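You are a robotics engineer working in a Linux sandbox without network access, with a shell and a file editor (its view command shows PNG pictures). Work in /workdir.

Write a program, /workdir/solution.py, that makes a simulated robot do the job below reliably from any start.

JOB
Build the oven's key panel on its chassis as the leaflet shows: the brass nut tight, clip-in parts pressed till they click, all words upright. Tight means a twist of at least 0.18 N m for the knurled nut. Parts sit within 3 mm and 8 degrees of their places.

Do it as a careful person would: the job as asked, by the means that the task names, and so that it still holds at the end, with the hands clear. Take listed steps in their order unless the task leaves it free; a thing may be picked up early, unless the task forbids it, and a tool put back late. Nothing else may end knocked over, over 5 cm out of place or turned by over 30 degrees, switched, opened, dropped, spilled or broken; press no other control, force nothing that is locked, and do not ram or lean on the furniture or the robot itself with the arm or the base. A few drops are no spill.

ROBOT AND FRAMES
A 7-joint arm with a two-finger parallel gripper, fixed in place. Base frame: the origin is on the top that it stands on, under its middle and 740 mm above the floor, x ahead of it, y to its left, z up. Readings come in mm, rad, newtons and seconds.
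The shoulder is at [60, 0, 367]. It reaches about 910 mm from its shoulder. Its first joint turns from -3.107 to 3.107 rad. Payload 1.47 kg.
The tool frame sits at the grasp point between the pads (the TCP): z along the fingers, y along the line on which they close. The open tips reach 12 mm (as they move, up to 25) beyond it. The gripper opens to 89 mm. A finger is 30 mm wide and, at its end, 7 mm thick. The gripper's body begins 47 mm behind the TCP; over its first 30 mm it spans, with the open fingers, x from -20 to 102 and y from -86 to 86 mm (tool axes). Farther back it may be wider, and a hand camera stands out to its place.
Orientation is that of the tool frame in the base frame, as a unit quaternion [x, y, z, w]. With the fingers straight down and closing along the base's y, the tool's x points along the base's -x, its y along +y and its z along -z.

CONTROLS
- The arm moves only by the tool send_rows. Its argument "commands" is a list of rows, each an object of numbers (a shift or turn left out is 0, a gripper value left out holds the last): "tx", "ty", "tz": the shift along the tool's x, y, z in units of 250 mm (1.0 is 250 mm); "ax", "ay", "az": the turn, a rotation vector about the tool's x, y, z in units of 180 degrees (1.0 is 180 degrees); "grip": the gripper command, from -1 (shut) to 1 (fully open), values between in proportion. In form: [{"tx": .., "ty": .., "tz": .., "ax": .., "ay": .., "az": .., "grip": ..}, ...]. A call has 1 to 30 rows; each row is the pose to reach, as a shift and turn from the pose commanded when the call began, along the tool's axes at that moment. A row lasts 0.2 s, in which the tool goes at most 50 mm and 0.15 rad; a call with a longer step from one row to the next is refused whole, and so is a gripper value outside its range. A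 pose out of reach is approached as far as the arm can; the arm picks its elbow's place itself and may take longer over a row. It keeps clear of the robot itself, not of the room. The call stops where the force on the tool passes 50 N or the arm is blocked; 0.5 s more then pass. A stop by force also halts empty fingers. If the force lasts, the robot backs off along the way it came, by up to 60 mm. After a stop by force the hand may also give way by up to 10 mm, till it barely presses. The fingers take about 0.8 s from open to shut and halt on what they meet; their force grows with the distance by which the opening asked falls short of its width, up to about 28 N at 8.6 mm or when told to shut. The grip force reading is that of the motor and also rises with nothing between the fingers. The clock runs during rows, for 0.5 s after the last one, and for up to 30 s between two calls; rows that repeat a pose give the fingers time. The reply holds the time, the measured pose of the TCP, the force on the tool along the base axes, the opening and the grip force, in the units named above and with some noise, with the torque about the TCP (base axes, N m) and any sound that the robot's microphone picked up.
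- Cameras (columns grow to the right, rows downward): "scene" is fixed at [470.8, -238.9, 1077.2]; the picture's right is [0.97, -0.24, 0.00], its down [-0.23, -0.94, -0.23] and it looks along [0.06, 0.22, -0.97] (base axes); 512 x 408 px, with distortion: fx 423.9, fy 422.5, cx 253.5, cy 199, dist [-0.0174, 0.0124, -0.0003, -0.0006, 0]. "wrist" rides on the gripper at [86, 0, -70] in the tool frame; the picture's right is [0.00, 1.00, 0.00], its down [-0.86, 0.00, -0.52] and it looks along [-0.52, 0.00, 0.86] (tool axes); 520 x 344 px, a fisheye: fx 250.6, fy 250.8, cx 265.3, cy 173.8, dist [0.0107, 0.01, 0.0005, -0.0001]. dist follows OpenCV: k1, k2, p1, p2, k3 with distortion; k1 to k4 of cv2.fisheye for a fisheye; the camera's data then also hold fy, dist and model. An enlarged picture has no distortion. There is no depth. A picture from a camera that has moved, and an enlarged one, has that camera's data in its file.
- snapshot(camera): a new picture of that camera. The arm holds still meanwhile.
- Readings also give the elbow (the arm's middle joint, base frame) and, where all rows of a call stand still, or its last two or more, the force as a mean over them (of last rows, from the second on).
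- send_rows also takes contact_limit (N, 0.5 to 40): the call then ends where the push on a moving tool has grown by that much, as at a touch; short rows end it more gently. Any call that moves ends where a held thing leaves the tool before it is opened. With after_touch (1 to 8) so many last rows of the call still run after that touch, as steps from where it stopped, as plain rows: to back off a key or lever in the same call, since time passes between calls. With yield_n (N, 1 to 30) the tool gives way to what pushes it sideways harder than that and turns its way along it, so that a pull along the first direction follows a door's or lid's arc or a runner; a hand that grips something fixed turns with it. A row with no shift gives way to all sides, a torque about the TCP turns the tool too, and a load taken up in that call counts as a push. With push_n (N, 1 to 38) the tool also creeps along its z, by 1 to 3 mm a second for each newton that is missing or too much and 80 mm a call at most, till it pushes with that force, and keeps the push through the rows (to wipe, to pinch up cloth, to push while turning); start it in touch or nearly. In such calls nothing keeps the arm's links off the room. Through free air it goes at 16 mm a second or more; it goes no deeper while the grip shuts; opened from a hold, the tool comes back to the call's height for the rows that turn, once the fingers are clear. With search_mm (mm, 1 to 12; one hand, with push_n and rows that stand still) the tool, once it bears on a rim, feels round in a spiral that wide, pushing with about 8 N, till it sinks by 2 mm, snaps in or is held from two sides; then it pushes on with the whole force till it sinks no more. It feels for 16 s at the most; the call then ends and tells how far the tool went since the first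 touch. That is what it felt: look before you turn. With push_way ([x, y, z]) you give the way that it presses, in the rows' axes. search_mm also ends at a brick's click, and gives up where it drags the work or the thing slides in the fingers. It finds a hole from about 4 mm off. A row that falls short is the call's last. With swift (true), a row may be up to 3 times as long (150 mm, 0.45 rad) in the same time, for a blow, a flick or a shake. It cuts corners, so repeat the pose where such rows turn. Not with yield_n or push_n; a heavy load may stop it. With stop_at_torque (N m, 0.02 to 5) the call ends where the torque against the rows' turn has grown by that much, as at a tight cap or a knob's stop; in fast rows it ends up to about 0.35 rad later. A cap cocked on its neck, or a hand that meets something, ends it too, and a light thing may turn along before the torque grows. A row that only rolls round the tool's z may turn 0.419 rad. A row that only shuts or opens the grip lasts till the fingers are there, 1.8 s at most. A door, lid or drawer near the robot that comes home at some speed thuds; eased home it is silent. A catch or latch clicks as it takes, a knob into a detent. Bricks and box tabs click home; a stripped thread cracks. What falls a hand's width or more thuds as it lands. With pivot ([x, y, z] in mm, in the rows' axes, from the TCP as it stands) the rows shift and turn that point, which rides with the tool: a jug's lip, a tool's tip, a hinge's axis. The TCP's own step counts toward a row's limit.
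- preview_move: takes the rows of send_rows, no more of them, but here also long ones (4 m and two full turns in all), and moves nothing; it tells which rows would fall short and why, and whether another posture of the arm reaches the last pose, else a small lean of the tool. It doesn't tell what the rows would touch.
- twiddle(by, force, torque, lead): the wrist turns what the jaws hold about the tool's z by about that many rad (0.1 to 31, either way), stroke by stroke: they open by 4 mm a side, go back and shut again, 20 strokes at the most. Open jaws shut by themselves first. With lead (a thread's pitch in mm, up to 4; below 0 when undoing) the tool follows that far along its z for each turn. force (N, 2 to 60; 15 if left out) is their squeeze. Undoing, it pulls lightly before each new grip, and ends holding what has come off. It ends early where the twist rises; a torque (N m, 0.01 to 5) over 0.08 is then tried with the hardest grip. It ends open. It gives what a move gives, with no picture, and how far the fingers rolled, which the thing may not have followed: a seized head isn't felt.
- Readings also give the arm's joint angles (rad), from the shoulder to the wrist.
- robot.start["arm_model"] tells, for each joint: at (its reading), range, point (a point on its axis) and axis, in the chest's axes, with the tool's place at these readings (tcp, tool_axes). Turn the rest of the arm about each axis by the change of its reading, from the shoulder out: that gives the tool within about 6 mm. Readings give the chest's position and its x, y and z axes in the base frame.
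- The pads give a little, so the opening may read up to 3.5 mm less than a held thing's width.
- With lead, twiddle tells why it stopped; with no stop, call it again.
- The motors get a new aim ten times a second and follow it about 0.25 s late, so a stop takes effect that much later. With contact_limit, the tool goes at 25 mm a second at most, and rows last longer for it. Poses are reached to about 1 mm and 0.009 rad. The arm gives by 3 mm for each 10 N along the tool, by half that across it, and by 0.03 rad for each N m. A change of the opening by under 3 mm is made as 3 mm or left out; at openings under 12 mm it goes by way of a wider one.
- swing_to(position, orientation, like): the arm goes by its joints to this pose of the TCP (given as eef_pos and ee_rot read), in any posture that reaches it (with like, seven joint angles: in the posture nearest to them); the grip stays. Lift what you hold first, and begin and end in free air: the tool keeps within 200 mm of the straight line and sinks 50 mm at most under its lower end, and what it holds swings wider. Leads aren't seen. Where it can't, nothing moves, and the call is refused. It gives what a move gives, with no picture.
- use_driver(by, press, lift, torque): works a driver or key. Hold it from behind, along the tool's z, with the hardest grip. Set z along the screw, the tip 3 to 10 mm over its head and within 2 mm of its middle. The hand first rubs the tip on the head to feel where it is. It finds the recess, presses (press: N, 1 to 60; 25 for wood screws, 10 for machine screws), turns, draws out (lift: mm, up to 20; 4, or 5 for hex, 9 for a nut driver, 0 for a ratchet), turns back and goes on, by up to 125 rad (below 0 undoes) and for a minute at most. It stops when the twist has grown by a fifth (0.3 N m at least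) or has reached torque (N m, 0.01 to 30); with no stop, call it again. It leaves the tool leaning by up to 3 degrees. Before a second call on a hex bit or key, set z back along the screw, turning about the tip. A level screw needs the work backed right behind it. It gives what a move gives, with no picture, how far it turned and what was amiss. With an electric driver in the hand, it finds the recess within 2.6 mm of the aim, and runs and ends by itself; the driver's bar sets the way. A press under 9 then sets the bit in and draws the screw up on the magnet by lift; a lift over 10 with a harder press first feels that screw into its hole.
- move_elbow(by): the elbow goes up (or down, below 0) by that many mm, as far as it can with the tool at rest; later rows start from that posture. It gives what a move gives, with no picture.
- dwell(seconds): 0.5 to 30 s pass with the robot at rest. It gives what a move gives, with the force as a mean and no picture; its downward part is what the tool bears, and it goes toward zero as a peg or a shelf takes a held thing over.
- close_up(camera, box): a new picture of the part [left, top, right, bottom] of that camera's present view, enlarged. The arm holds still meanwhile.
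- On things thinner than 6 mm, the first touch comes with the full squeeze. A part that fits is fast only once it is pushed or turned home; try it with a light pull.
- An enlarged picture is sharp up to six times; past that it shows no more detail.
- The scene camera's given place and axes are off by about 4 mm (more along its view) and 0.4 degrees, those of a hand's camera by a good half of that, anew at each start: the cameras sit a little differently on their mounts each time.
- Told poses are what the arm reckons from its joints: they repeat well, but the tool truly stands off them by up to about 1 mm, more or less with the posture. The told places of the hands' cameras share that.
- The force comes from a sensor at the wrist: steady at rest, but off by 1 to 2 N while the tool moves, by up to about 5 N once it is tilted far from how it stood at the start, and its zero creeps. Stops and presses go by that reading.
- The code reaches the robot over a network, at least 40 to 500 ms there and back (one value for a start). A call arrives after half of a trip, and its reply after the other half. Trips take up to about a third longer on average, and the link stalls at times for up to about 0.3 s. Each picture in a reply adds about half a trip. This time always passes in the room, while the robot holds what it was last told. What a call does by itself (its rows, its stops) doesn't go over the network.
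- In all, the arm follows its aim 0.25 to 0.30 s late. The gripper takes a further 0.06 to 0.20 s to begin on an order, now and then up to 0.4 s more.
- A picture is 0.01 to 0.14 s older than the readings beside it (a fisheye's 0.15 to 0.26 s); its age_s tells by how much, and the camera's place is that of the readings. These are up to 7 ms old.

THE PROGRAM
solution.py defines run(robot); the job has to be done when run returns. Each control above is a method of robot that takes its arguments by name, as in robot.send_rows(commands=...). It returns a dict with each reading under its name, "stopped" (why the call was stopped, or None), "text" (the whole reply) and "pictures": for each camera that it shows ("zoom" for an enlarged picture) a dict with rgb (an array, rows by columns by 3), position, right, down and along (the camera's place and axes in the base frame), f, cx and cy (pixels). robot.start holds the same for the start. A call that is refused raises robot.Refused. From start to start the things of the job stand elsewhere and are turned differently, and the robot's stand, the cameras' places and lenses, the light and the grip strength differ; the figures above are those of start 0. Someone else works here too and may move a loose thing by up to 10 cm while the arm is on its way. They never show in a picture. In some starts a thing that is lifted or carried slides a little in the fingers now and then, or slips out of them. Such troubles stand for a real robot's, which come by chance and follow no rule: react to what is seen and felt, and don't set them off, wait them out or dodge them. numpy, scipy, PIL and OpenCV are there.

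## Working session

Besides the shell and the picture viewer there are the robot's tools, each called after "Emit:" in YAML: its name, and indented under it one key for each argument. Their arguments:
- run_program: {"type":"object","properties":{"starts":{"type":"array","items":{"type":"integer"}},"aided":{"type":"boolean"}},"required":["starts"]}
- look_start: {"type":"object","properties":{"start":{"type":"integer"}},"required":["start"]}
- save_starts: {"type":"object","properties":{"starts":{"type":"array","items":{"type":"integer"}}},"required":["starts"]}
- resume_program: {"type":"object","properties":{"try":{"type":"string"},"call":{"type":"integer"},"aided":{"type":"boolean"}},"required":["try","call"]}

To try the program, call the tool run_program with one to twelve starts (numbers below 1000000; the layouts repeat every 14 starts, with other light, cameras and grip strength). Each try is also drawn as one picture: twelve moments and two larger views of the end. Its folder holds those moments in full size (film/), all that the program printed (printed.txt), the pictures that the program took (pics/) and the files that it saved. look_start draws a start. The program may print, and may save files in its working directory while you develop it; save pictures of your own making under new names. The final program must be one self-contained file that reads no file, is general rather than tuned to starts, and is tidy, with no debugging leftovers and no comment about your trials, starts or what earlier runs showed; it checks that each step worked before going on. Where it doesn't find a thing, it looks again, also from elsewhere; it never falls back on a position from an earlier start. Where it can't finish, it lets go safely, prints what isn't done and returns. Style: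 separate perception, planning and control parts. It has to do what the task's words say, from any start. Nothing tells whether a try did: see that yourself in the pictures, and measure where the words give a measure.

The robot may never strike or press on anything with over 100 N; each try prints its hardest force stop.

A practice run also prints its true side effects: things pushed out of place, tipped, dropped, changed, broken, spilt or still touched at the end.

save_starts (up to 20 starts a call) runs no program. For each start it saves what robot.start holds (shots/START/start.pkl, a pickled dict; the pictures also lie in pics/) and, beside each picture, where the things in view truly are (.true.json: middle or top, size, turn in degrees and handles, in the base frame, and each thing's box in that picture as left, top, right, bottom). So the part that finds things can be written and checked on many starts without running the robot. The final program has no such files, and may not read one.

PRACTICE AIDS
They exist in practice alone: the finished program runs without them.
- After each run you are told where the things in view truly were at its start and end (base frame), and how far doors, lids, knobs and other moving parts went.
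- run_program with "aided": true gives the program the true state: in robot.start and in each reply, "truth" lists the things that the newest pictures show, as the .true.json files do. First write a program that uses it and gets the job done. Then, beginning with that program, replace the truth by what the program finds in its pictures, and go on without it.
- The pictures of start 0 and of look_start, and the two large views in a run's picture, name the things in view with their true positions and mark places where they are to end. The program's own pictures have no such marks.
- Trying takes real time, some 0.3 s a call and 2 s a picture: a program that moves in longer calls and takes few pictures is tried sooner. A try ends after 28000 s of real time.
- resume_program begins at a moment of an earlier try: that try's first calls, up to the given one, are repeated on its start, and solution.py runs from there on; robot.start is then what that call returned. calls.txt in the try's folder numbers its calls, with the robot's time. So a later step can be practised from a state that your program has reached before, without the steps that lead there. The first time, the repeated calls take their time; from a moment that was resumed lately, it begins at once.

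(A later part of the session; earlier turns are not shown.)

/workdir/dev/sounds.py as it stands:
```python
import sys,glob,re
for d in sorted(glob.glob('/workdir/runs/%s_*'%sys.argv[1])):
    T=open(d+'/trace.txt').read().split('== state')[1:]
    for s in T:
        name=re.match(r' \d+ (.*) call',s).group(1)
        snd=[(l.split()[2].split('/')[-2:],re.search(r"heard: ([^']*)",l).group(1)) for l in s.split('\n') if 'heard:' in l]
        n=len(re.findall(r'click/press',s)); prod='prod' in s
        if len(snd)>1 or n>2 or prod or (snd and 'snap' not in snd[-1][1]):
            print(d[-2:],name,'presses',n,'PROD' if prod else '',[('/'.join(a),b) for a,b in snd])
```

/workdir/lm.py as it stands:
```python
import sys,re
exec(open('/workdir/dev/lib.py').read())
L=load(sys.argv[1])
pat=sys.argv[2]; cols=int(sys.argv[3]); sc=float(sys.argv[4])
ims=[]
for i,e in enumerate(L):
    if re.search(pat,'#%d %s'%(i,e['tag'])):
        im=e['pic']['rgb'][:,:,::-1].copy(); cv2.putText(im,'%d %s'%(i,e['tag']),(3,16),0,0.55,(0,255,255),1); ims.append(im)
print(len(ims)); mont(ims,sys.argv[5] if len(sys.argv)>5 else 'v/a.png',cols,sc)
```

Emit:
run_program:
  starts: [69,70,71,72,73,74,75,76,77,78,79,81]

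```text
start 69: the program ran to its end; ended at 876 s after 457 calls; force stops 0; side effects: none; picture: runs/024_start69/film.png
truly, at the start (base frame, mm): scale ring middle [701.0, -116.0, 4.0], turned 91.0 degrees; coil spring middle [181.0, 13.0, 7.0], turned -69.0 degrees; coil spring middle [432.0, 59.0, 7.0], turned 102.0 degrees; display board middle [392.0, 186.0, 8.0], turned 48.0 degrees; display cover middle [250.0, 232.0, 10.0], turned 34.0 degrees; switch board middle [516.0, -122.0, 6.0], turned -152.0 degrees; key frame middle [325.0, 95.0, 9.0], turned -10.0 degrees; thaw key cap middle [657.0, 133.0, 8.0], turned -175.0 degrees; power key cap middle [742.0, 180.0, 8.0], turned 87.0 degrees; timer key cap middle [726.0, 9.0, 8.0], turned -152.0 degrees; minus key cap middle [878.0, 32.0, 8.0], turned -31.0 degrees; plate key cap middle [811.0, 33.0, 8.0], turned -106.0 degrees; plus key cap middle [738.0, -31.0, 8.0], turned -15.0 degrees; round beeper middle [647.0, 50.0, 7.0], turned 60.0 degrees; knurled nut middle [843.0, 179.0, 5.0], turned -66.0 degrees; timer knob middle [660.0, -23.0, 11.0], turned -78.0 degrees
truly, at the end (base frame, mm): scale ring middle [550.0, 23.0, 28.0], turned 76.0 degrees; display cover middle [550.0, 165.0, 34.0], turned 0.0 degrees; key frame middle [550.0, 97.0, 33.0], turned 0.0 degrees; thaw key cap middle [524.0, 112.0, 44.0], turned 180.0 degrees; power key cap middle [550.0, 112.0, 44.0], turned 0.0 degrees; timer key cap middle [576.0, 111.0, 44.0], turned 180.0 degrees; minus key cap middle [524.0, 82.0, 44.0], turned 0.0 degrees; plate key cap middle [550.0, 83.0, 44.0], turned 0.0 degrees; plus key cap middle [576.0, 82.0, 44.0], turned 0.0 degrees; round beeper middle [516.0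, 49.0, 31.0], turned 59.0 degrees; timer knob middle [550.0, 23.0, 43.0], turned -63.0 degrees; stop key cap middle [525.0, -18.0, 33.0], turned 0.0 degrees; start key cap middle [575.0, -18.0, 33.0], turned 0.0 degrees; open button middle [550.0, -51.0, 33.0], turned 0.0 degrees; leaflet middle [555.0, 387.0, 133.0], turned 1.0 degrees
The key panel is built.

start 70: the program ran to its end; ended at 910 s after 483 calls; force stops 0; side effects: none; picture: runs/024_start70/film.png
truly, at the start (base frame, mm): scale ring middle [666.0, -140.0, 4.0], turned -133.0 degrees; coil spring middle [357.0, 104.0, 7.0], turned -128.0 degrees; coil spring middle [382.0, -185.0, 7.0], turned 143.0 degrees; display board middle [437.0, 72.0, 8.0], turned 54.0 degrees; display cover middle [278.0, 84.0, 10.0], turned 118.0 degrees; switch board middle [224.0, -107.0, 6.0], turned 50.0 degrees; key frame middle [359.0, -79.0, 9.0], turned 104.0 degrees; thaw key cap middle [649.0, -8.0, 8.0], turned -150.0 degrees; power key cap middle [627.0, 183.0, 8.0], turned 52.0 degrees; timer key cap middle [784.0, 49.0, 8.0], turned -6.0 degrees; minus key cap middle [717.0, 50.0, 8.0], turned 141.0 degrees; plate key cap middle [437.0, -48.0, 8.0], turned -118.0 degrees; plus key cap middle [471.0, -68.0, 8.0], turned -94.0 degrees; round beeper middle [465.0, 4.0, 7.0], turned -56.0 degrees; knurled nut middle [774.0, -69.0, 5.0], turned -44.0 degrees; timer knob middle [748.0, 166.0, 11.0], turned -39.0 degrees
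truly, at the end (base frame, mm): scale ring middle [550.0, -27.0, 28.0], turned -163.0 degrees; display cover middle [550.0, 115.0, 34.0], turned 180.0 degrees; key frame middle [550.0, 47.0, 33.0], turned -180.0 degrees; thaw key cap middle [524.0, 62.0, 44.0], turned -180.0 degrees; power key cap middle [550.0, 62.0, 44.0], turned -180.0 degrees; timer key cap middle [576.0, 62.0, 44.0], turned 0.0 degrees; minus key cap middle [524.0, 33.0, 44.0], turned 180.0 degrees; plate key cap middle [550.0, 33.0, 44.0], turned -180.0 degrees; plus key cap middle [576.0, 33.0, 44.0], turned -180.0 degrees; round beeper middle [516.0, -1.0, 31.0], turned -35.0 degrees; timer knob middle [550.0, -27.0, 43.0], turned -9.0 degrees; stop key cap middle [525.0, -68.0, 33.0], turned 0.0 degrees; start key cap middle [575.0, -68.0, 33.0], turned 0.0 degrees; open button middle [550.0, -101.0, 33.0], turned 0.0 degrees; leaflet middle [510.0, 319.0, 133.0], turned 2.0 degrees
beeper: it is not where it was seen
The key panel is built.

start 71: the program ran to its end; ended at 1345 s after 593 calls; force stops 0; side effects: none; picture: runs/024_start71/film.png
truly, at the start (base frame, mm): scale ring middle [690.0, 50.0, 4.0], turned -49.0 degrees; coil spring middle [497.0, -34.0, 7.0], turned 55.0 degrees; coil spring middle [358.0, 26.0, 7.0], turned 109.0 degrees; display board middle [350.0, 145.0, 8.0], turned -58.0 degrees; display cover middle [148.0, 371.0, 10.0], turned 85.0 degrees; switch board middle [185.0, 196.0, 6.0], turned -120.0 degrees; key frame middle [261.0, 29.0, 9.0], turned -175.0 degrees; thaw key cap middle [630.0, 275.0, 8.0], turned 90.0 degrees; power key cap middle [412.0, -74.0, 8.0], turned -112.0 degrees; timer key cap middle [599.0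, 107.0, 8.0], turned -108.0 degrees; minus key cap middle [688.0, -18.0, 8.0], turned 156.0 degrees; plate key cap middle [539.0, 98.0, 8.0], turned -33.0 degrees; plus key cap middle [740.0, 288.0, 8.0], turned -169.0 degrees; round beeper middle [248.0, 175.0, 7.0], turned -82.0 degrees; knurled nut middle [788.0, 257.0, 5.0], turned 88.0 degrees; timer knob middle [783.0, 73.0, 11.0], turned 60.0 degrees
truly, at the end (base frame, mm): scale ring middle [450.0, 73.0, 28.0], turned -93.0 degrees; display cover middle [450.0, 215.0, 34.0], turned 0.0 degrees; key frame middle [450.0, 147.0, 33.0], turned 180.0 degrees; thaw key cap middle [424.0, 162.0, 44.0], turned 0.0 degrees; power key cap middle [450.0, 162.0, 44.0], turned 0.0 degrees; timer key cap middle [476.0, 162.0, 44.0], turned 0.0 degrees; minus key cap middle [424.0, 133.0, 44.0], turned -180.0 degrees; plate key cap middle [450.0, 133.0, 44.0], turned 0.0 degrees; plus key cap middle [476.0, 133.0, 44.0], turned 180.0 degrees; round beeper middle [416.0, 99.0, 31.0], turned 158.0 degrees; timer knob middle [450.0, 73.0, 43.0], turned 90.0 degrees; stop key cap middle [425.0, 32.0, 33.0], turned 0.0 degrees; start key cap middle [475.0, 32.0, 33.0], turned 0.0 degrees; open button middle [450.0, -1.0, 33.0], turned 0.0 degrees; leaflet middle [465.0, 432.0, 133.0], turned -3.0 degrees
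display board: it slid in the fingers
display board: it slid in the fingers
blue cap: it slipped out of the fingers
STOP key: it is not where it was seen
The key panel is built.

start 72: the program ran to its end; ended at 1055 s after 574 calls; force stops 0; side effects: none; picture: runs/024_start72/film.png
truly, at the start (base frame, mm): scale ring middle [778.0, 80.0, 4.0], turned -127.0 degrees; coil spring middle [592.0, -25.0, 7.0], turned 79.0 degrees; coil spring middle [265.0, -105.0, 7.0], turned -132.0 degrees; display board middle [482.0, 227.0, 8.0], turned 178.0 degrees; display cover middle [286.0, 65.0, 10.0], turned 6.0 degrees; switch board middle [240.0, 167.0, 6.0], turned 166.0 degrees; key frame middle [192.0, -24.0, 9.0], turned 30.0 degrees; thaw key cap middle [611.0, 153.0, 8.0], turned -15.0 degrees; power key cap middle [351.0, 142.0, 8.0], turned -144.0 degrees; timer key cap middle [637.0, -87.0, 8.0], turned 142.0 degrees; minus key cap middle [621.0, 23.0, 8.0], turned 112.0 degrees; plate key cap middle [760.0, 190.0, 8.0], turned 144.0 degrees; plus key cap middle [583.0, 71.0, 8.0], turned 140.0 degrees; round beeper middle [423.0, 17.0, 7.0], turned -10.0 degrees; knurled nut middle [772.0, -70.0, 5.0], turned 146.0 degrees; timer knob middle [678.0, 232.0, 11.0], turned 163.0 degrees
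truly, at the end (base frame, mm): scale ring middle [500.0, 23.0, 28.0], turned -172.0 degrees; display cover middle [500.0, 165.0, 34.0], turned 0.0 degrees; key frame middle [500.0, 97.0, 33.0], turned 180.0 degrees; thaw key cap middle [474.0, 111.0, 44.0], turned 0.0 degrees; power key cap middle [500.0, 111.0, 44.0], turned 180.0 degrees; timer key cap middle [526.0, 112.0, 44.0], turned 180.0 degrees; minus key cap middle [474.0, 83.0, 44.0], turned 180.0 degrees; plate key cap middle [500.0, 82.0, 44.0], turned 180.0 degrees; plus key cap middle [526.0, 82.0, 44.0], turned 180.0 degrees; round beeper middle [466.0, 49.0, 31.0], turned -26.0 degrees; timer knob middle [500.0, 23.0, 43.0], turned 178.0 degrees; stop key cap middle [475.0, -18.0, 33.0], turned 0.0 degrees; start key cap middle [525.0, -18.0, 33.0], turned 0.0 degrees; open button middle [500.0, -51.0, 33.0], turned 0.0 degrees; leaflet middle [453.0, 404.0, 133.0], turned 2.0 degrees
display board: its print can't be read
key frame: it slipped out of the fingers
key frame: it slid in the fingers
The key panel is built.

start 73: the program ran to its end; ended at 966 s after 518 calls; force stops 0; side effects: none; picture: runs/024_start73/film.png
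truly, at the start (base frame, mm): scale ring middle [636.0, 56.0, 4.0], turned -14.0 degrees; coil spring middle [330.0, 130.0, 7.0], turned -94.0 degrees; coil spring middle [528.0, 102.0, 7.0], turned -89.0 degrees; display board middle [167.0, -26.0, 8.0], turned -180.0 degrees; display cover middle [157.0, 258.0, 10.0], turned -77.0 degrees; switch board middle [162.0, 120.0, 6.0], turned -134.0 degrees; key frame middle [277.0, 253.0, 9.0], turned -63.0 degrees; thaw key cap middle [352.0, 198.0, 8.0], turned 34.0 degrees; power key cap middle [735.0, 52.0, 8.0], turned 42.0 degrees; timer key cap middle [605.0, 211.0, 8.0], turned -92.0 degrees; minus key cap middle [681.0, 183.0, 8.0], turned 17.0 degrees; plate key cap middle [438.0, 308.0, 8.0], turned -106.0 degrees; plus key cap middle [747.0, 160.0, 8.0], turned 15.0 degrees; round beeper middle [234.0, -45.0, 7.0], turned -156.0 degrees; knurled nut middle [754.0, 274.0, 5.0], turned -170.0 degrees; timer knob middle [574.0, -55.0, 11.0], turned -117.0 degrees
truly, at the end (base frame, mm): scale ring middle [450.0, 73.0, 28.0], turned -44.0 degrees; display cover middle [450.0, 215.0, 34.0], turned 180.0 degrees; key frame middle [450.0, 147.0, 33.0], turned -180.0 degrees; thaw key cap middle [424.0, 162.0, 44.0], turned 0.0 degrees; power key cap middle [450.0, 162.0, 44.0], turned 0.0 degrees; timer key cap middle [476.0, 162.0, 44.0], turned 0.0 degrees; minus key cap middle [424.0, 133.0, 44.0], turned 0.0 degrees; plate key cap middle [450.0, 133.0, 44.0], turned 0.0 degrees; plus key cap middle [476.0, 133.0, 44.0], turned 0.0 degrees; round beeper middle [416.0, 99.0, 31.0], turned -171.0 degrees; timer knob middle [450.0, 73.0, 43.0], turned -87.0 degrees; stop key cap middle [425.0, 32.0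, 33.0], turned 0.0 degrees; start key cap middle [475.0, 32.0, 33.0], turned 0.0 degrees; open button middle [450.0, -1.0, 33.0], turned 0.0 degrees; leaflet middle [441.0, 453.0, 133.0], turned -1.0 degrees
display board: the jaws did not get it
key frame: it is not where it was seen
yellow cap: its print can't be read
The key panel is built.

start 74: the program ran to its end; ended at 900 s after 486 calls; force stops 0; side effects: none; picture: runs/024_start74/film.png
truly, at the start (base frame, mm): scale ring middle [305.0, -63.0, 4.0], turned -76.0 degrees; coil spring middle [408.0, 120.0, 7.0], turned 35.0 degrees; coil spring middle [277.0, -158.0, 7.0], turned -96.0 degrees; display board middle [323.0, 122.0, 8.0], turned -83.0 degrees; display cover middle [375.0, 16.0, 10.0], turned 179.0 degrees; switch board middle [177.0, 184.0, 6.0], turned -130.0 degrees; key frame middle [220.0, 39.0, 9.0], turned 97.0 degrees; thaw key cap middle [771.0, 2.0, 8.0], turned 77.0 degrees; power key cap middle [772.0, 57.0, 8.0], turned -110.0 degrees; timer key cap middle [847.0, 3.0, 8.0], turned -72.0 degrees; minus key cap middle [741.0, 163.0, 8.0], turned -131.0 degrees; plate key cap middle [800.0, -138.0, 8.0], turned -73.0 degrees; plus key cap middle [673.0, -152.0, 8.0], turned -141.0 degrees; round beeper middle [599.0, -62.0, 7.0], turned -109.0 degrees; knurled nut middle [583.0, 196.0, 5.0], turned -146.0 degrees; timer knob middle [680.0, -38.0, 11.0], turned 68.0 degrees
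truly, at the end (base frame, mm): scale ring middle [500.0, -27.0, 28.0], turned -151.0 degrees; display cover middle [500.0, 115.0, 34.0], turned 180.0 degrees; key frame middle [500.0, 47.0, 33.0], turned 180.0 degrees; thaw key cap middle [474.0, 62.0, 44.0], turned 180.0 degrees; power key cap middle [500.0, 62.0, 44.0], turned 0.0 degrees; timer key cap middle [526.0, 62.0, 44.0], turned -180.0 degrees; minus key cap middle [474.0, 33.0, 44.0], turned -180.0 degrees; plate key cap middle [500.0, 33.0, 44.0], turned -180.0 degrees; plus key cap middle [526.0, 33.0, 44.0], turned -180.0 degrees; round beeper middle [466.0, -1.0, 31.0], turned -124.0 degrees; timer knob middle [500.0, -27.0, 43.0], turned 38.0 degrees; stop key cap middle [475.0, -68.0, 33.0], turned 0.0 degrees; start key cap middle [525.0, -68.0, 33.0], turned 0.0 degrees; open button middle [500.0, -101.0, 33.0], turned 0.0 degrees; leaflet middle [510.0, 341.0, 133.0], turned -1.0 degrees
right spring: it is not where it was seen
white cap: it slipped out of the fingers
The key panel is built.

start 75: the program ran to its end; ended at 1261 s after 823 calls; force stops 0; side effects: none; picture: runs/024_start75/film.png
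truly, at the start (base frame, mm): scale ring middle [748.0, -48.0, 4.0], turned 136.0 degrees; coil spring middle [157.0, -139.0, 7.0], turned -148.0 degrees; coil spring middle [541.0, -79.0, 7.0], turned 174.0 degrees; display board middle [180.0, 237.0, 8.0], turned -34.0 degrees; display cover middle [282.0, 19.0, 10.0], turned -174.0 degrees; switch board middle [252.0, 99.0, 6.0], turned -160.0 degrees; key frame middle [277.0, -87.0, 9.0], turned -127.0 degrees; thaw key cap middle [743.0, 16.0, 8.0], turned 121.0 degrees; power key cap middle [357.0, -132.0, 8.0], turned -145.0 degrees; timer key cap middle [588.0, -6.0, 8.0], turned 32.0 degrees; minus key cap middle [584.0, -49.0, 8.0], turned 164.0 degrees; plate key cap middle [333.0, 91.0, 8.0], turned -60.0 degrees; plus key cap middle [653.0, 42.0, 8.0], turned 95.0 degrees; round beeper middle [447.0, -183.0, 7.0], turned -2.0 degrees; knurled nut middle [596.0, 96.0, 5.0], turned 144.0 degrees; timer knob middle [841.0, -149.0, 11.0], turned 105.0 degrees
truly, at the end (base frame, mm): scale ring middle [587.0, -136.0, 4.0], turned 150.0 degrees; coil spring middle [157.0, -139.0, 7.0], turned -148.0 degrees; coil spring middle [541.0, -79.0, 7.0], turned 174.0 degrees; display board middle [450.0, 115.0, 32.0], turned 0.0 degrees; display cover middle [282.0, 19.0, 10.0], turned -174.0 degrees; switch board middle [450.0, 47.0, 30.0], turned -180.0 degrees; key frame middle [277.0, -87.0, 9.0], turned -127.0 degrees; thaw key cap middle [743.0, 16.0, 8.0], turned 121.0 degrees; power key cap middle [357.0, -132.0, 8.0], turned -145.0 degrees; timer key cap middle [588.0, -6.0, 8.0], turned 32.0 degrees; minus key cap middle [584.0, -49.0, 8.0], turned 164.0 degrees; plate key cap middle [333.0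, 91.0, 8.0], turned -60.0 degrees; plus key cap middle [653.0, 42.0, 8.0], turned 95.0 degrees; round beeper middle [416.0, -1.0, 31.0], turned 75.0 degrees; knurled nut middle [596.0, 96.0, 5.0], turned 144.0 degrees; timer knob middle [841.0, -149.0, 11.0], turned 105.0 degrees
scale ring: it did not go into its guides
scale ring: it did not go into its guides
scale ring: it did not go into its guides
scale ring: it did not go into its guides
scale ring: it did not go into its guides
scale ring: it did not go into its guides
scale ring: it did not go into its guides
scale ring: it did not go into its guides
scale ring: it did not go into its guides
scale ring: it did not go into its guides
scale ring: it did not go into its guides
scale ring: it did not go into its guides
Stopped: the scale ring could not be fitted
Not done: scale ring, left spring, right spring, knurled nut, key frame, display cover, blue cap, orange cap, yellow cap, white cap, purple cap, black cap, START key, STOP key, OPEN key, timer knob

start 76: the program ran to its end; ended at 831 s after 447 calls; force stops 0; side effects: none; picture: runs/024_start76/film.png
truly, at the start (base frame, mm): scale ring middle [598.0, -28.0, 4.0], turned 61.0 degrees; coil spring middle [324.0, 43.0, 7.0], turned 176.0 degrees; coil spring middle [173.0, 48.0, 7.0], turned -152.0 degrees; display board middle [457.0, 285.0, 8.0], turned 177.0 degrees; display cover middle [189.0, 179.0, 10.0], turned -135.0 degrees; switch board middle [301.0, 190.0, 6.0], turned 156.0 degrees; key frame middle [312.0, -29.0, 9.0], turned -148.0 degrees; thaw key cap middle [688.0, 110.0, 8.0], turned -44.0 degrees; power key cap middle [804.0, 299.0, 8.0], turned -93.0 degrees; timer key cap middle [599.0, 197.0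, 8.0], turned -18.0 degrees; minus key cap middle [707.0, 56.0, 8.0], turned -112.0 degrees; plate key cap middle [804.0, 206.0, 8.0], turned -155.0 degrees; plus key cap middle [760.0, 97.0, 8.0], turned -129.0 degrees; round beeper middle [403.0, -80.0, 7.0], turned -180.0 degrees; knurled nut middle [559.0, 271.0, 5.0], turned 4.0 degrees; timer knob middle [708.0, 200.0, 11.0], turned -31.0 degrees
truly, at the end (base frame, mm): scale ring middle [500.0, 73.0, 28.0], turned -29.0 degrees; display cover middle [500.0, 215.0, 34.0], turned -180.0 degrees; key frame middle [500.0, 147.0, 33.0], turned -180.0 degrees; thaw key cap middle [474.0, 161.0, 44.0], turned 0.0 degrees; power key cap middle [500.0, 161.0, 44.0], turned 0.0 degrees; timer key cap middle [526.0, 161.0, 44.0], turned 0.0 degrees; minus key cap middle [474.0, 132.0, 44.0], turned 180.0 degrees; plate key cap middle [500.0, 132.0, 44.0], turned -180.0 degrees; plus key cap middle [526.0, 132.0, 44.0], turned -180.0 degrees; round beeper middle [466.0, 99.0, 31.0], turned -121.0 degrees; timer knob middle [500.0, 73.0, 43.0], turned -121.0 degrees; stop key cap middle [475.0, 32.0, 33.0], turned 0.0 degrees; start key cap middle [525.0, 32.0, 33.0], turned 0.0 degrees; open button middle [500.0, -1.0, 33.0], turned 0.0 degrees; leaflet middle [427.0, 419.0, 133.0], turned 1.0 degrees
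The key panel is built.

start 77: the program ran to its end; ended at 844 s after 468 calls; force stops 0; side effects: none; picture: runs/024_start77/film.png
truly, at the start (base frame, mm): scale ring middle [664.0, -10.0, 4.0], turned -110.0 degrees; coil spring middle [403.0, 161.0, 7.0], turned 172.0 degrees; coil spring middle [516.0, 227.0, 7.0], turned 101.0 degrees; display board middle [322.0, 6.0, 8.0], turned -40.0 degrees; display cover middle [264.0, 214.0, 10.0], turned 46.0 degrees; switch board middle [295.0, 111.0, 6.0], turned -80.0 degrees; key frame middle [174.0, -46.0, 9.0], turned 6.0 degrees; thaw key cap middle [765.0, 65.0, 8.0], turned -92.0 degrees; power key cap middle [589.0, -87.0, 8.0], turned 67.0 degrees; timer key cap middle [597.0, 123.0, 8.0], turned -32.0 degrees; minus key cap middle [755.0, 24.0, 8.0], turned -147.0 degrees; plate key cap middle [625.0, 49.0, 8.0], turned -18.0 degrees; plus key cap middle [400.0, 83.0, 8.0], turned 24.0 degrees; round beeper middle [275.0, -65.0, 7.0], turned 101.0 degrees; knurled nut middle [745.0, 154.0, 5.0], turned -169.0 degrees; timer knob middle [682.0, 152.0, 11.0], turned 179.0 degrees
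truly, at the end (base frame, mm): scale ring middle [500.0, 23.0, 28.0], turned -140.0 degrees; display cover middle [500.0, 165.0, 34.0], turned 0.0 degrees; key frame middle [500.0, 97.0, 33.0], turned -180.0 degrees; thaw key cap middle [474.0, 112.0, 44.0], turned 0.0 degrees; power key cap middle [500.0, 112.0, 44.0], turned -180.0 degrees; timer key cap middle [526.0, 112.0, 44.0], turned 0.0 degrees; minus key cap middle [474.0, 83.0, 44.0], turned -180.0 degrees; plate key cap middle [500.0, 83.0, 44.0], turned 0.0 degrees; plus key cap middle [526.0, 83.0, 44.0], turned 0.0 degrees; round beeper middle [466.0, 49.0, 31.0], turned 101.0 degrees; timer knob middle [500.0, 23.0, 43.0], turned -150.0 degrees; stop key cap middle [475.0, -18.0, 33.0], turned 0.0 degrees; start key cap middle [525.0, -18.0, 33.0], turned 0.0 degrees; open button middle [500.0, -51.0, 33.0], turned 0.0 degrees; leaflet middle [420.0, 399.0, 133.0], turned 6.0 degrees
left spring: it slid in the fingers
The key panel is built.

start 78: the program ran to its end; ended at 1339 s after 669 calls; force stops 0; side effects: none; picture: runs/024_start78/film.png
truly, at the start (base frame, mm): scale ring middle [861.0, 30.0, 4.0], turned 84.0 degrees; coil spring middle [598.0, 247.0, 7.0], turned -44.0 degrees; coil spring middle [242.0, 66.0, 7.0], turned -180.0 degrees; display board middle [410.0, 32.0, 8.0], turned -113.0 degrees; display cover middle [222.0, 147.0, 10.0], turned -6.0 degrees; switch board middle [379.0, -65.0, 6.0], turned -127.0 degrees; key frame middle [217.0, 268.0, 9.0], turned -148.0 degrees; thaw key cap middle [502.0, 245.0, 8.0], turned 13.0 degrees; power key cap middle [748.0, 100.0, 8.0], turned 105.0 degrees; timer key cap middle [642.0, 278.0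, 8.0], turned -24.0 degrees; minus key cap middle [822.0, 127.0, 8.0], turned -17.0 degrees; plate key cap middle [676.0, -60.0, 8.0], turned 85.0 degrees; plus key cap middle [775.0, 25.0, 8.0], turned -155.0 degrees; round beeper middle [353.0, -133.0, 7.0], turned 16.0 degrees; knurled nut middle [711.0, 42.0, 5.0], turned 32.0 degrees; timer knob middle [660.0, 117.0, 11.0], turned 70.0 degrees
truly, at the end (base frame, mm): scale ring middle [550.0, 23.0, 28.0], turned 53.0 degrees; display cover middle [550.0, 165.0, 34.0], turned 180.0 degrees; key frame middle [550.0, 97.0, 33.0], turned -180.0 degrees; thaw key cap middle [524.0, 112.0, 44.0], turned 0.0 degrees; power key cap middle [550.0, 112.0, 44.0], turned 180.0 degrees; timer key cap middle [576.0, 112.0, 44.0], turned 0.0 degrees; minus key cap middle [524.0, 83.0, 44.0], turned 0.0 degrees; plate key cap middle [550.0, 83.0, 44.0], turned 180.0 degrees; plus key cap middle [576.0, 83.0, 44.0], turned 0.0 degrees; round beeper middle [516.0, 49.0, 31.0], turned 122.0 degrees; timer knob middle [550.0, 23.0, 43.0], turned 25.0 degrees; stop key cap middle [525.0, -18.0, 33.0], turned 0.0 degrees; start key cap middle [575.0, -18.0, 33.0], turned 0.0 degrees; open button middle [550.0, -51.0, 33.0], turned 0.0 degrees; leaflet middle [525.0, 414.0, 133.0], turned 2.0 degrees
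display cover: it slipped out of the fingers
black cap: it slipped out of the fingers
black cap: it slipped out of the fingers
black cap: the arm was stopped on its way: the held thing left the tool; the commanded pose is now the measured one
black cap: the jaws did not get it
The key panel is built.

start 79: the program ran to its end; ended at 844 s after 441 calls; force stops 0; side effects: none; picture: runs/024_start79/film.png
truly, at the start (base frame, mm): scale ring middle [742.0, 180.0, 4.0], turned 160.0 degrees; coil spring middle [214.0, 212.0, 7.0], turned -117.0 degrees; display board middle [380.0, 216.0, 8.0], turned -18.0 degrees; display cover middle [242.0, 291.0, 10.0], turned 14.0 degrees; switch board middle [413.0, 124.0, 6.0], turned 55.0 degrees; key frame middle [285.0, 162.0, 9.0], turned -99.0 degrees; thaw key cap middle [774.0, -23.0, 8.0], turned 48.0 degrees; power key cap middle [436.0, -42.0, 8.0], turned -42.0 degrees; timer key cap middle [568.0, -47.0, 8.0], turned -71.0 degrees; minus key cap middle [813.0, 27.0, 8.0], turned 88.0 degrees; plate key cap middle [772.0, 301.0, 8.0], turned 168.0 degrees; plus key cap middle [726.0, -9.0, 8.0], turned -169.0 degrees; round beeper middle [489.0, 269.0, 7.0], turned 169.0 degrees; knurled nut middle [821.0, 167.0, 5.0], turned -43.0 degrees; timer knob middle [741.0, 55.0, 11.0], turned -76.0 degrees; stop key cap middle [663.0, 228.0, 9.0], turned -13.0 degrees
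truly, at the end (base frame, mm): scale ring middle [550.0, 73.0, 28.0], turned 40.0 degrees; display cover middle [550.0, 215.0, 34.0], turned 0.0 degrees; key frame middle [550.0, 147.0, 33.0], turned 180.0 degrees; thaw key cap middle [524.0, 161.0, 44.0], turned 180.0 degrees; power key cap middle [550.0, 162.0, 44.0], turned 0.0 degrees; timer key cap middle [576.0, 162.0, 44.0], turned 0.0 degrees; minus key cap middle [524.0, 132.0, 44.0], turned 180.0 degrees; plate key cap middle [550.0, 132.0, 44.0], turned 180.0 degrees; plus key cap middle [576.0, 132.0, 44.0], turned 180.0 degrees; round beeper middle [516.0, 99.0, 31.0], turned 79.0 degrees; timer knob middle [550.0, 73.0, 43.0], turned -151.0 degrees; stop key cap middle [525.0, 32.0, 33.0], turned 0.0 degrees; start key cap middle [575.0, 32.0, 33.0], turned 0.0 degrees; open button middle [550.0, -1.0, 33.0], turned 0.0 degrees; leaflet middle [526.0, 444.0, 133.0], turned -2.0 degrees
The key panel is built.

start 81: the program ran to its end; ended at 1025 s after 561 calls; force stops 0; side effects: none; picture: runs/024_start81/film.png
truly, at the start (base frame, mm): scale ring middle [853.0, -190.0, 4.0], turned 0.0 degrees; coil spring middle [224.0, -150.0, 7.0], turned -128.0 degrees; coil spring middle [189.0, -288.0, 7.0], turned 120.0 degrees; display board middle [91.0, -253.0, 8.0], turned -109.0 degrees; display cover middle [272.0, -92.0, 10.0], turned -171.0 degrees; switch board middle [418.0, -373.0, 6.0], turned 82.0 degrees; key frame middle [267.0, -211.0, 9.0], turned -175.0 degrees; thaw key cap middle [784.0, -299.0, 8.0], turned -22.0 degrees; power key cap middle [700.0, -266.0, 8.0], turned -84.0 degrees; timer key cap middle [469.0, -24.0, 8.0], turned -151.0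 degrees; minus key cap middle [664.0, -53.0, 8.0], turned 83.0 degrees; plate key cap middle [529.0, -132.0, 8.0], turned 89.0 degrees; plus key cap middle [703.0, -159.0, 8.0], turned -92.0 degrees; round beeper middle [672.0, -329.0, 7.0], turned 57.0 degrees; knurled nut middle [791.0, -248.0, 5.0], turned -97.0 degrees; timer knob middle [584.0, -163.0, 11.0], turned -135.0 degrees
truly, at the end (base frame, mm): scale ring middle [450.0, -227.0, 28.0], turned -120.0 degrees; display cover middle [450.0, -85.0, 34.0], turned -180.0 degrees; key frame middle [450.0, -153.0, 33.0], turned 0.0 degrees; thaw key cap middle [424.0, -138.0, 44.0], turned 0.0 degrees; power key cap middle [450.0, -138.0, 44.0], turned 0.0 degrees; timer key cap middle [476.0, -138.0, 44.0], turned 180.0 degrees; minus key cap middle [424.0, -167.0, 44.0], turned -180.0 degrees; plate key cap middle [450.0, -167.0, 44.0], turned 180.0 degrees; plus key cap middle [476.0, -167.0, 44.0], turned -180.0 degrees; round beeper middle [416.0, -201.0, 31.0], turned 42.0 degrees; timer knob middle [450.0, -227.0, 43.0], turned -121.0 degrees; stop key cap middle [425.0, -268.0, 33.0], turned 0.0 degrees; start key cap middle [475.0, -268.0, 33.0], turned 0.0 degrees; open button middle [450.0, -301.0, 33.0], turned 0.0 degrees; leaflet middle [419.0, 142.0, 133.0], turned 5.0 degrees
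display board: it slipped out of the fingers
right spring: it slid in the fingers
right spring: it slid in the fingers
white cap: its print can't be read
The key panel is built.
```

```bash
cd /workdir && export OMP_NUM_THREADS=1; grep "^corr" runs/024_*/trace.txt | cut -c9-; awk '/== state 3 /,0' runs/024_start75/trace.txt | head -75 | cut -c1-170; grep -E "^  base|sight scale" runs/024_start75/trace.txt | head -30
```

```text
_start69/trace.txt:corr [ 1.78 -0.41  0.91] [-0.16 -0.2  -0.09] chassis [550.27  63.75  24.  ] [ 0.06 -0.01 -0.02]
_start70/trace.txt:corr [-0.78  1.02  5.76] [-0.07 -0.11  0.01] chassis [549.85  13.33  24.  ] [0.01 0.01 0.05]
_start71/trace.txt:corr [ 1.27 -0.27  0.38] [ 0.23 -0.01 -0.43] chassis [450.2  113.55  24.  ] [-0.03 -0.04 -0.01]
_start72/trace.txt:corr [-0.57  1.93  0.52] [-0.17  0.   -0.12] chassis [500.02  63.44  24.  ] [-0.   -0.03 -0.01]
_start73/trace.txt:corr [ 2.07  1.08 -2.56] [ 0.01 -0.3  -0.12] chassis [449.84 113.34  24.  ] [0.09 0.06 0.04]
_start74/trace.txt:corr [-0.34  2.22  0.03] [ 0.02 -0.01 -0.01] chassis [500.24  13.18  24.  ] [ 0.06 -0.04 -0.1 ]
_start75/trace.txt:corr [-0.71  2.13  0.83] [ 0.07 -0.15  0.19] chassis [451.46  15.45  24.  ] [0.08 0.15 0.  ]
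_start76/trace.txt:corr [ 0.29  1.44 -0.62] [-0.09 -0.26  0.17] chassis [500.36 112.8   24.  ] [ 0.05 -0.02 -0.15]
_start77/trace.txt:corr [-1.02  0.35  2.24] [-0.08  0.27 -0.04] chassis [500.73  63.66  24.  ] [ 0.08 -0.06  0.04]
_start78/trace.txt:corr [-0.59  0.59 -3.57] [-0.01 -0.1   0.17] chassis [550.08  63.61  24.  ] [0.02 0.01 0.08]
_start79/trace.txt:corr [ 0.32 -0.64  0.91] [-0.13  0.22  0.06] chassis [549.94 113.27  24.  ] [-0.07  0.03  0.09]
_start81/trace.txt:corr [ 0.03 -0.94  0.3 ] [-0.25  0.11  0.24] chassis [ 450.33 -187.2    24.  ] [ 0.02 -0.02  0.02]
== state 3 scale ring call 134
135 swing_to  <genexpr>/leg t=226.5 p=[749.0, -44.9, 99.8] F=[0.2, 0.2, 0.9] T=[-0.04, 0.05, 0.0] o=32.8 g=0 
136 send_rows persist/take t=228.0 p=[749.2, -44.5, 51.5] F=[-0.3, 0.2, 0.7] T=[-0.03, -0.02, 0.0] o=55.9 g=0 
137 close_up #29 take/sight scale ring
  sight scale ring  q 0.74 True [-2.5  -0.05] 0.0 at [746.79 -44.8   -0.05]
grasp scale ring direct True cost -3.9 open 56 [-0.06  1.06  0.    1.07 -0.    1.01 -0.85]
138 send_rows take/close_on t=230.5 p=[747.5, -45.2, 25.4] F=[-0.1, 0.1, 1.2] T=[-0.02, 0.0, 0.0] o=55.9 g=0 
139 send_rows take/close_on t=232.3 p=[747.1, -45.1, 25.2] F=[-0.1, 0.0, 0.6] T=[-0.01, 0.01, 0.0] o=46.1 g=28 
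140 close_up #30 take/close_on scale ring
141 send_rows take/close_on t=233.6 p=[746.7, -45.0, 40.3] F=[-0.3, 0.3, 0.4] T=[-0.05, -0.02, -0.01] o=46.1 g=28 
  carry (28, '304 mm', 'top 60') [-0.08  1.18  0.02  1.04 -0.02  0.92 -0.84]
142 send_rows line_up/carry t=240.4 p=[451.3, -25.4, 81.2] F=[-0.3, -0.1, 0.5] T=[-0.01, -0.03, 0.0] o=46.1 g=28 
143 send_rows line_up/carry t=241.5 p=[451.2, -25.3, 81.1] F=[-0.1, 0.1, 0.5] T=[-0.02, 0.01, -0.01] o=46.1 g=28 
144 close_up #31 persist/line_up scale ring
  base 0.47 0.22 [0.19 0.04 0.07]
145 send_rows insert/enter t=243.0 p=[451.6, -25.2, 76.5] F=[0.1, 0.1, 0.5] T=[-0.02, 0.04, 0.0] o=46.1 g=28 
146 send_rows enter/feel t=244.2 p=[451.5, -25.1, 76.3] F=[0.2, 0.0, 1.3] T=[-0.02, 0.07, 0.0] o=46.1 g=28 STOP 
  >> touch [-0.02 -0.19 27.11] [ 0.1 -0.1  0.8] []
147 send_rows enter/press t=245.7 p=[451.6, -25.0, 76.2] F=[-0.6, 0.8, 8.2] T=[-0.06, 0.11, -0.01] o=46.1 g=28 
  >> press 7 [ 0.19 -0.11 27.01] [-0.7  0.7  7.7] []
148 send_rows enter/press t=247.2 p=[451.3, -24.7, 77.1] F=[0.2, 0.2, 0.4] T=[-0.05, 0.06, -0.01] o=46.1 g=28 
  >> press 0 [-0.18  0.18 27.91] [ 0.1  0.1 -0.1] []
149 send_rows insert/enter t=248.1 p=[452.2, -25.5, 76.1] F=[0.0, 0.2, 1.0] T=[-0.05, -0.01, 0.0] o=46.1 g=28 
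150 send_rows enter/feel t=249.2 p=[452.0, -25.5, 76.1] F=[-0.5, 0.2, 1.4] T=[-0.04, -0.01, -0.01] o=46.1 g=28 STOP 
  >> touch [ 0.52 -0.62 26.91] [-0.5  0.   0.4] []
151 send_rows enter/press t=250.7 p=[452.2, -25.9, 76.1] F=[0.3, -0.1, 6.8] T=[-0.1, -0.03, 0.0] o=46.1 g=28 
  >> press 7 [ 0.74 -0.91 26.91] [ 0.3 -0.3  5.8] []
152 send_rows enter/press t=252.2 p=[452.1, -26.3, 76.0] F=[0.0, -0.2, 0.2] T=[0.01, 0.03, -0.01] o=46.1 g=28 
  >> press 0 [ 0.53 -1.29 26.81] [ 0.  -0.4 -0.8] []
153 send_rows insert/enter t=253.1 p=[451.9, -24.4, 76.2] F=[0.1, -0.2, 0.9] T=[0.0, 0.03, 0.0] o=46.1 g=28 
154 send_rows enter/feel t=254.4 p=[451.7, -24.3, 76.2] F=[-0.1, -0.1, 1.1] T=[0.0, 0.05, -0.01] o=46.1 g=28 STOP 
  >> touch [ 0.13  0.71 27.01] [-0.2  0.1  0.2] []
155 send_rows enter/press t=255.9 p=[451.7, -24.2, 76.2] F=[0.7, -0.7, 7.0] T=[-0.03, 0.04, 0.0] o=46.1 g=28 
  >> press 7 [ 0.24  0.79 27.01] [ 0.6 -0.5  6.1] []
156 send_rows enter/press t=257.4 p=[451.6, -24.1, 76.2] F=[-0.1, 0.3, 1.2] T=[-0.02, 0.02, -0.02] o=46.1 g=28 
  >> press 0 [ 0.03  0.91 27.01] [-0.2  0.5  0.3] []
157 send_rows insert/enter t=258.3 p=[452.4, -24.9, 76.2] F=[0.0, 0.2, 1.1] T=[-0.07, 0.03, -0.01] o=46.1 g=28 
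158 send_rows enter/feel t=259.4 p=[452.4, -24.8, 76.1] F=[-0.1, 0.3, 1.4] T=[-0.04, 0.05, -0.01] o=46.1 g=28 STOP 
  >> touch [ 0.83  0.21 26.91] [-0.1  0.1  0.3] []
159 send_rows enter/press t=260.9 p=[452.4, -24.8, 76.1] F=[0.6, -0.3, 7.1] T=[-0.06, 0.05, 0.0] o=46.1 g=28 
  >> press 7 [ 0.94  0.19 26.91] [ 0.6 -0.5  6. ] []
160 send_rows enter/press t=262.4 p=[452.5, -24.8, 76.1] F=[0.0, 0.1, 1.0] T=[-0.03, 0.02, 0.0] o=46.1 g=28 
  >> press 0 [ 0.93  0.21 26.91] [ 0.  -0.1 -0.1] []
161 send_rows insert/enter t=263.3 p=[451.0, -24.7, 76.0] F=[-0.1, -0.1, 0.8] T=[0.01, 0.01, 0.0] o=46.1 g=28 
162 send_rows enter/feel t=264.4 p=[451.0, -24.7, 76.0] F=[-0.2, -0.1, 0.9] T=[0.0, -0.01, -0.01] o=46.1 g=28 STOP 
  >> touch [-0.57  0.31 26.81] [-0.1  0.   0.1] []
163 send_rows enter/press t=265.9 p=[450.9, -24.7, 75.9] F=[0.4, -0.6, 7.0] T=[-0.04, -0.01, 0.0] o=46.1 g=28 
  >> press 7 [-0.56  0.29 26.71] [ 0.5 -0.5  6.2] []
164 send_rows enter/press t=267.4 p=[451.0, -24.6, 75.9] F=[-0.1, 0.0, 1.1] T=[0.0, 0.01, -0.01] o=46.1 g=28 
  >> press 0 [-0.6   0.37 26.71] [0.  0.1 0.3] []
165 send_rows insert/enter t=268.3 p=[452.4, -27.7, 75.9] F=[0.0, 0.2, 0.6] T=[-0.04, 0.03, -0.01] o=46.1 g=28 
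166 send_rows enter/feel t=269.5 p=[452.6, -27.3, 75.7] F=[-0.8, 0.4, 0.7] T=[-0.06, -0.03, -0.01] o=46.1 g=27 STOP 
  >> touch [ 1.19 -2.41 26.51] [-0.8  0.2  0.1] []
167 send_rows enter/press t=271.0 p=[450.1, -27.5, 71.1] F=[0.3, -0.8, 0.2] T=[-0.01, 0.02, 0.0] o=46.1 g=28 
  >> press 7 [-1.27 -2.64 21.91] [ 0.3 -1.  -0.4] []
168 send_rows enter/press t=272.5 p=[447.9, -28.1, 67.8] F=[1.5, -1.3, 0.8] T=[-0.05, -0.03, 0.0] o=46.1 g=28 
  >> press 7 [-3.43 -3.28 18.61] [ 1.5 -1.5  0.2] []
169 send_rows enter/press t=274.0 p=[448.6, -28.8, 66.8] F=[2.0, -0.8, 4.1] T=[-0.07, -0.04, 0.0] o=46.1 g=28 
  >> press 7 [-2.66 -3.97 17.61] [ 2.  -1.   3.5] []
170 send_rows enter/press t=275.1 p=[448.9, -29.8, 64.4] F=[3.1, -1.7, 1.7] T=[-0.04, -0.07, -0.02] o=46.1 g=28 
  >> press 7 [-2.36 -4.97 15.21] [ 3.1 -1.9  1.1] []
171 send_rows enter/press t=276.4 p=[448.8, -29.6, 61.5] F=[3.1, -0.8, 1.3] T=[-0.01, -0.06, -0.01] o=46.1 g=27 
  >> press 7 [-2.46 -4.77 12.31] [ 3.1 -1.   0.7] []
172 send_rows enter/press t=277.7 p=[449.2, -30.1, 58.7] F=[2.5, 0.7, 0.7] T=[0.03, -0.01, -0.01] o=46.1 g=28 
  >> press 7 [-2.14 -5.2   9.51] [2.5 0.5 0.1] []
173 send_rows enter/press t=279.0 p=[449.1, -30.1, 56.2] F=[3.3, 0.5, 1.4] T=[-0.02, -0.06, -0.01] o=46.1 g=28 
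  >> press 7 [-2.16 -5.2   7.01] [3.3 0.3 0.8] []
174 send_rows enter/press t=280.3 p=[449.1, -29.8, 53.9] F=[3.1, 0.1, 1.7] T=[0.02, -0.09, -0.01] o=46.1 g=28 
  >> press 7 [-2.16 -4.9   4.71] [ 3.1 -0.1  1.1] []
175 send_rows enter/press t=281.6 p=[450.0, -29.7, 54.4] F=[-1.1, -0.2, 0.4] T=[0.02, -0.01, 0.0] o=46.1 g=28 
  >> press 0 [-1.44 -4.85  5.21] [-1.1 -0.4 -0.2] []
176 send_rows insert/enter t=283.3 p=[451.4, -22.6, 76.1] F=[-0.1, 0.6, 1.2] T=[-0.04, 0.02, -0.01] o=46.1 g=28 
177 send_rows enter/feel t=284.5 p=[451.1, -22.9, 76.0] F=[0.0, 0.0, 1.0] T=[0.0, 0.06, -0.01] o=46.1 g=28 STOP 
  >> touch [-0.53  2.03 26.81] [ 0.1 -0.6 -0.2] []
178 send_rows enter/press t=286.0 p=[450.8, -22.7, 75.9] F=[-0.7, 0.5, 7.8] T=[-0.06, 0.07, -0.01] o=46.1 g=28 
  base 0.66 0.08 [0.02 0.78 0.02]
  base 0.82 0.16 [-0.2   0.02  0.03]
  base 0.79 0.13 [-0.2  -0.04 -0.  ]
137 close_up #29 take/sight scale ring
  sight scale ring  q 0.74 True [-2.5  -0.05] 0.0 at [746.79 -44.8   -0.05]
  base 0.47 0.22 [0.19 0.04 0.07]
187 close_up #32 take/sight scale ring
  sight scale ring  q 0.75 True [-1.11  2.71] -0.0 at [ 585.35 -131.83    0.  ]
  base 0.49 0.21 [0.06 0.35 0.07]
251 close_up #35 take/sight scale ring
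  sight scale ring  q 0.73 True [-2.86  2.23] 0.0 at [ 583.61 -132.32    0.  ]
  base 0.47 0.22 [0.2  0.4  0.04]
314 close_up #38 take/sight scale ring
  sight scale ring  q 0.73 True [-2.22  1.87] -0.0 at [ 584.24 -132.67    0.  ]
  base 0.47 0.22 [-0.21  0.32  0.05]
375 close_up #41 take/sight scale ring
  sight scale ring  q 0.73 True [1.17 3.88] -0.0 at [ 587.63 -130.66    0.  ]
  base 0.48 0.21 [0.31 0.5  0.07]
438 close_up #44 take/sight scale ring
  sight scale ring  q 0.72 True [-1.47  1.36] -0.0 at [ 584.99 -133.19    0.  ]
  base 0.47 0.22 [-0.04  0.26  0.05]
494 close_up #47 take/sight scale ring
  sight scale ring  q 0.72 True [-0.85  2.07] 0.0 at [ 585.62 -132.47    0.  ]
  base 0.49 0.22 [-0.11  0.28  0.04]
547 close_up #50 take/sight scale ring
  sight scale ring  q 0.72 True [-2.41  2.39] 0.0 at [ 584.06 -132.16    0.  ]
  base 0.48 0.21 [0.03 0.11 0.06]
599 close_up #53 take/sight scale ring
  sight scale ring  q 0.73 True [-1.71  0.98] 0.0 at [ 584.75 -133.57    0.  ]
  base 0.48 0.22 [-0.24  0.41  0.08]
```

```bash
cd /workdir && python3 dev/sounds.py 024; python3 lm.py 024_start75 '#(3[0-9]|4[0-1]) ' 4 0.8
```

```text
69 display cover presses 4  [('click/press', 'snap')]
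70 display cover presses 3  [('click/press', 'snap')]
71 display cover presses 3  [('click/press', 'snap')]
72 display cover presses 3  [('click/press', 'snap')]
73 display cover presses 3  [('click/press', 'snap')]
74 display cover presses 3  [('click/press', 'snap')]
76 display cover presses 3  [('click/press', 'snap')]
77 display cover presses 3  [('click/press', 'snap')]
78 display cover presses 3  [('click/press', 'snap')]
78 black cap presses 4 PROD [('<genexpr>/leg', 'thud'), ('prod/press', 'snap')]
79 display cover presses 3  [('click/press', 'snap')]
81 display cover presses 3  [('click/press', 'snap')]
12
```

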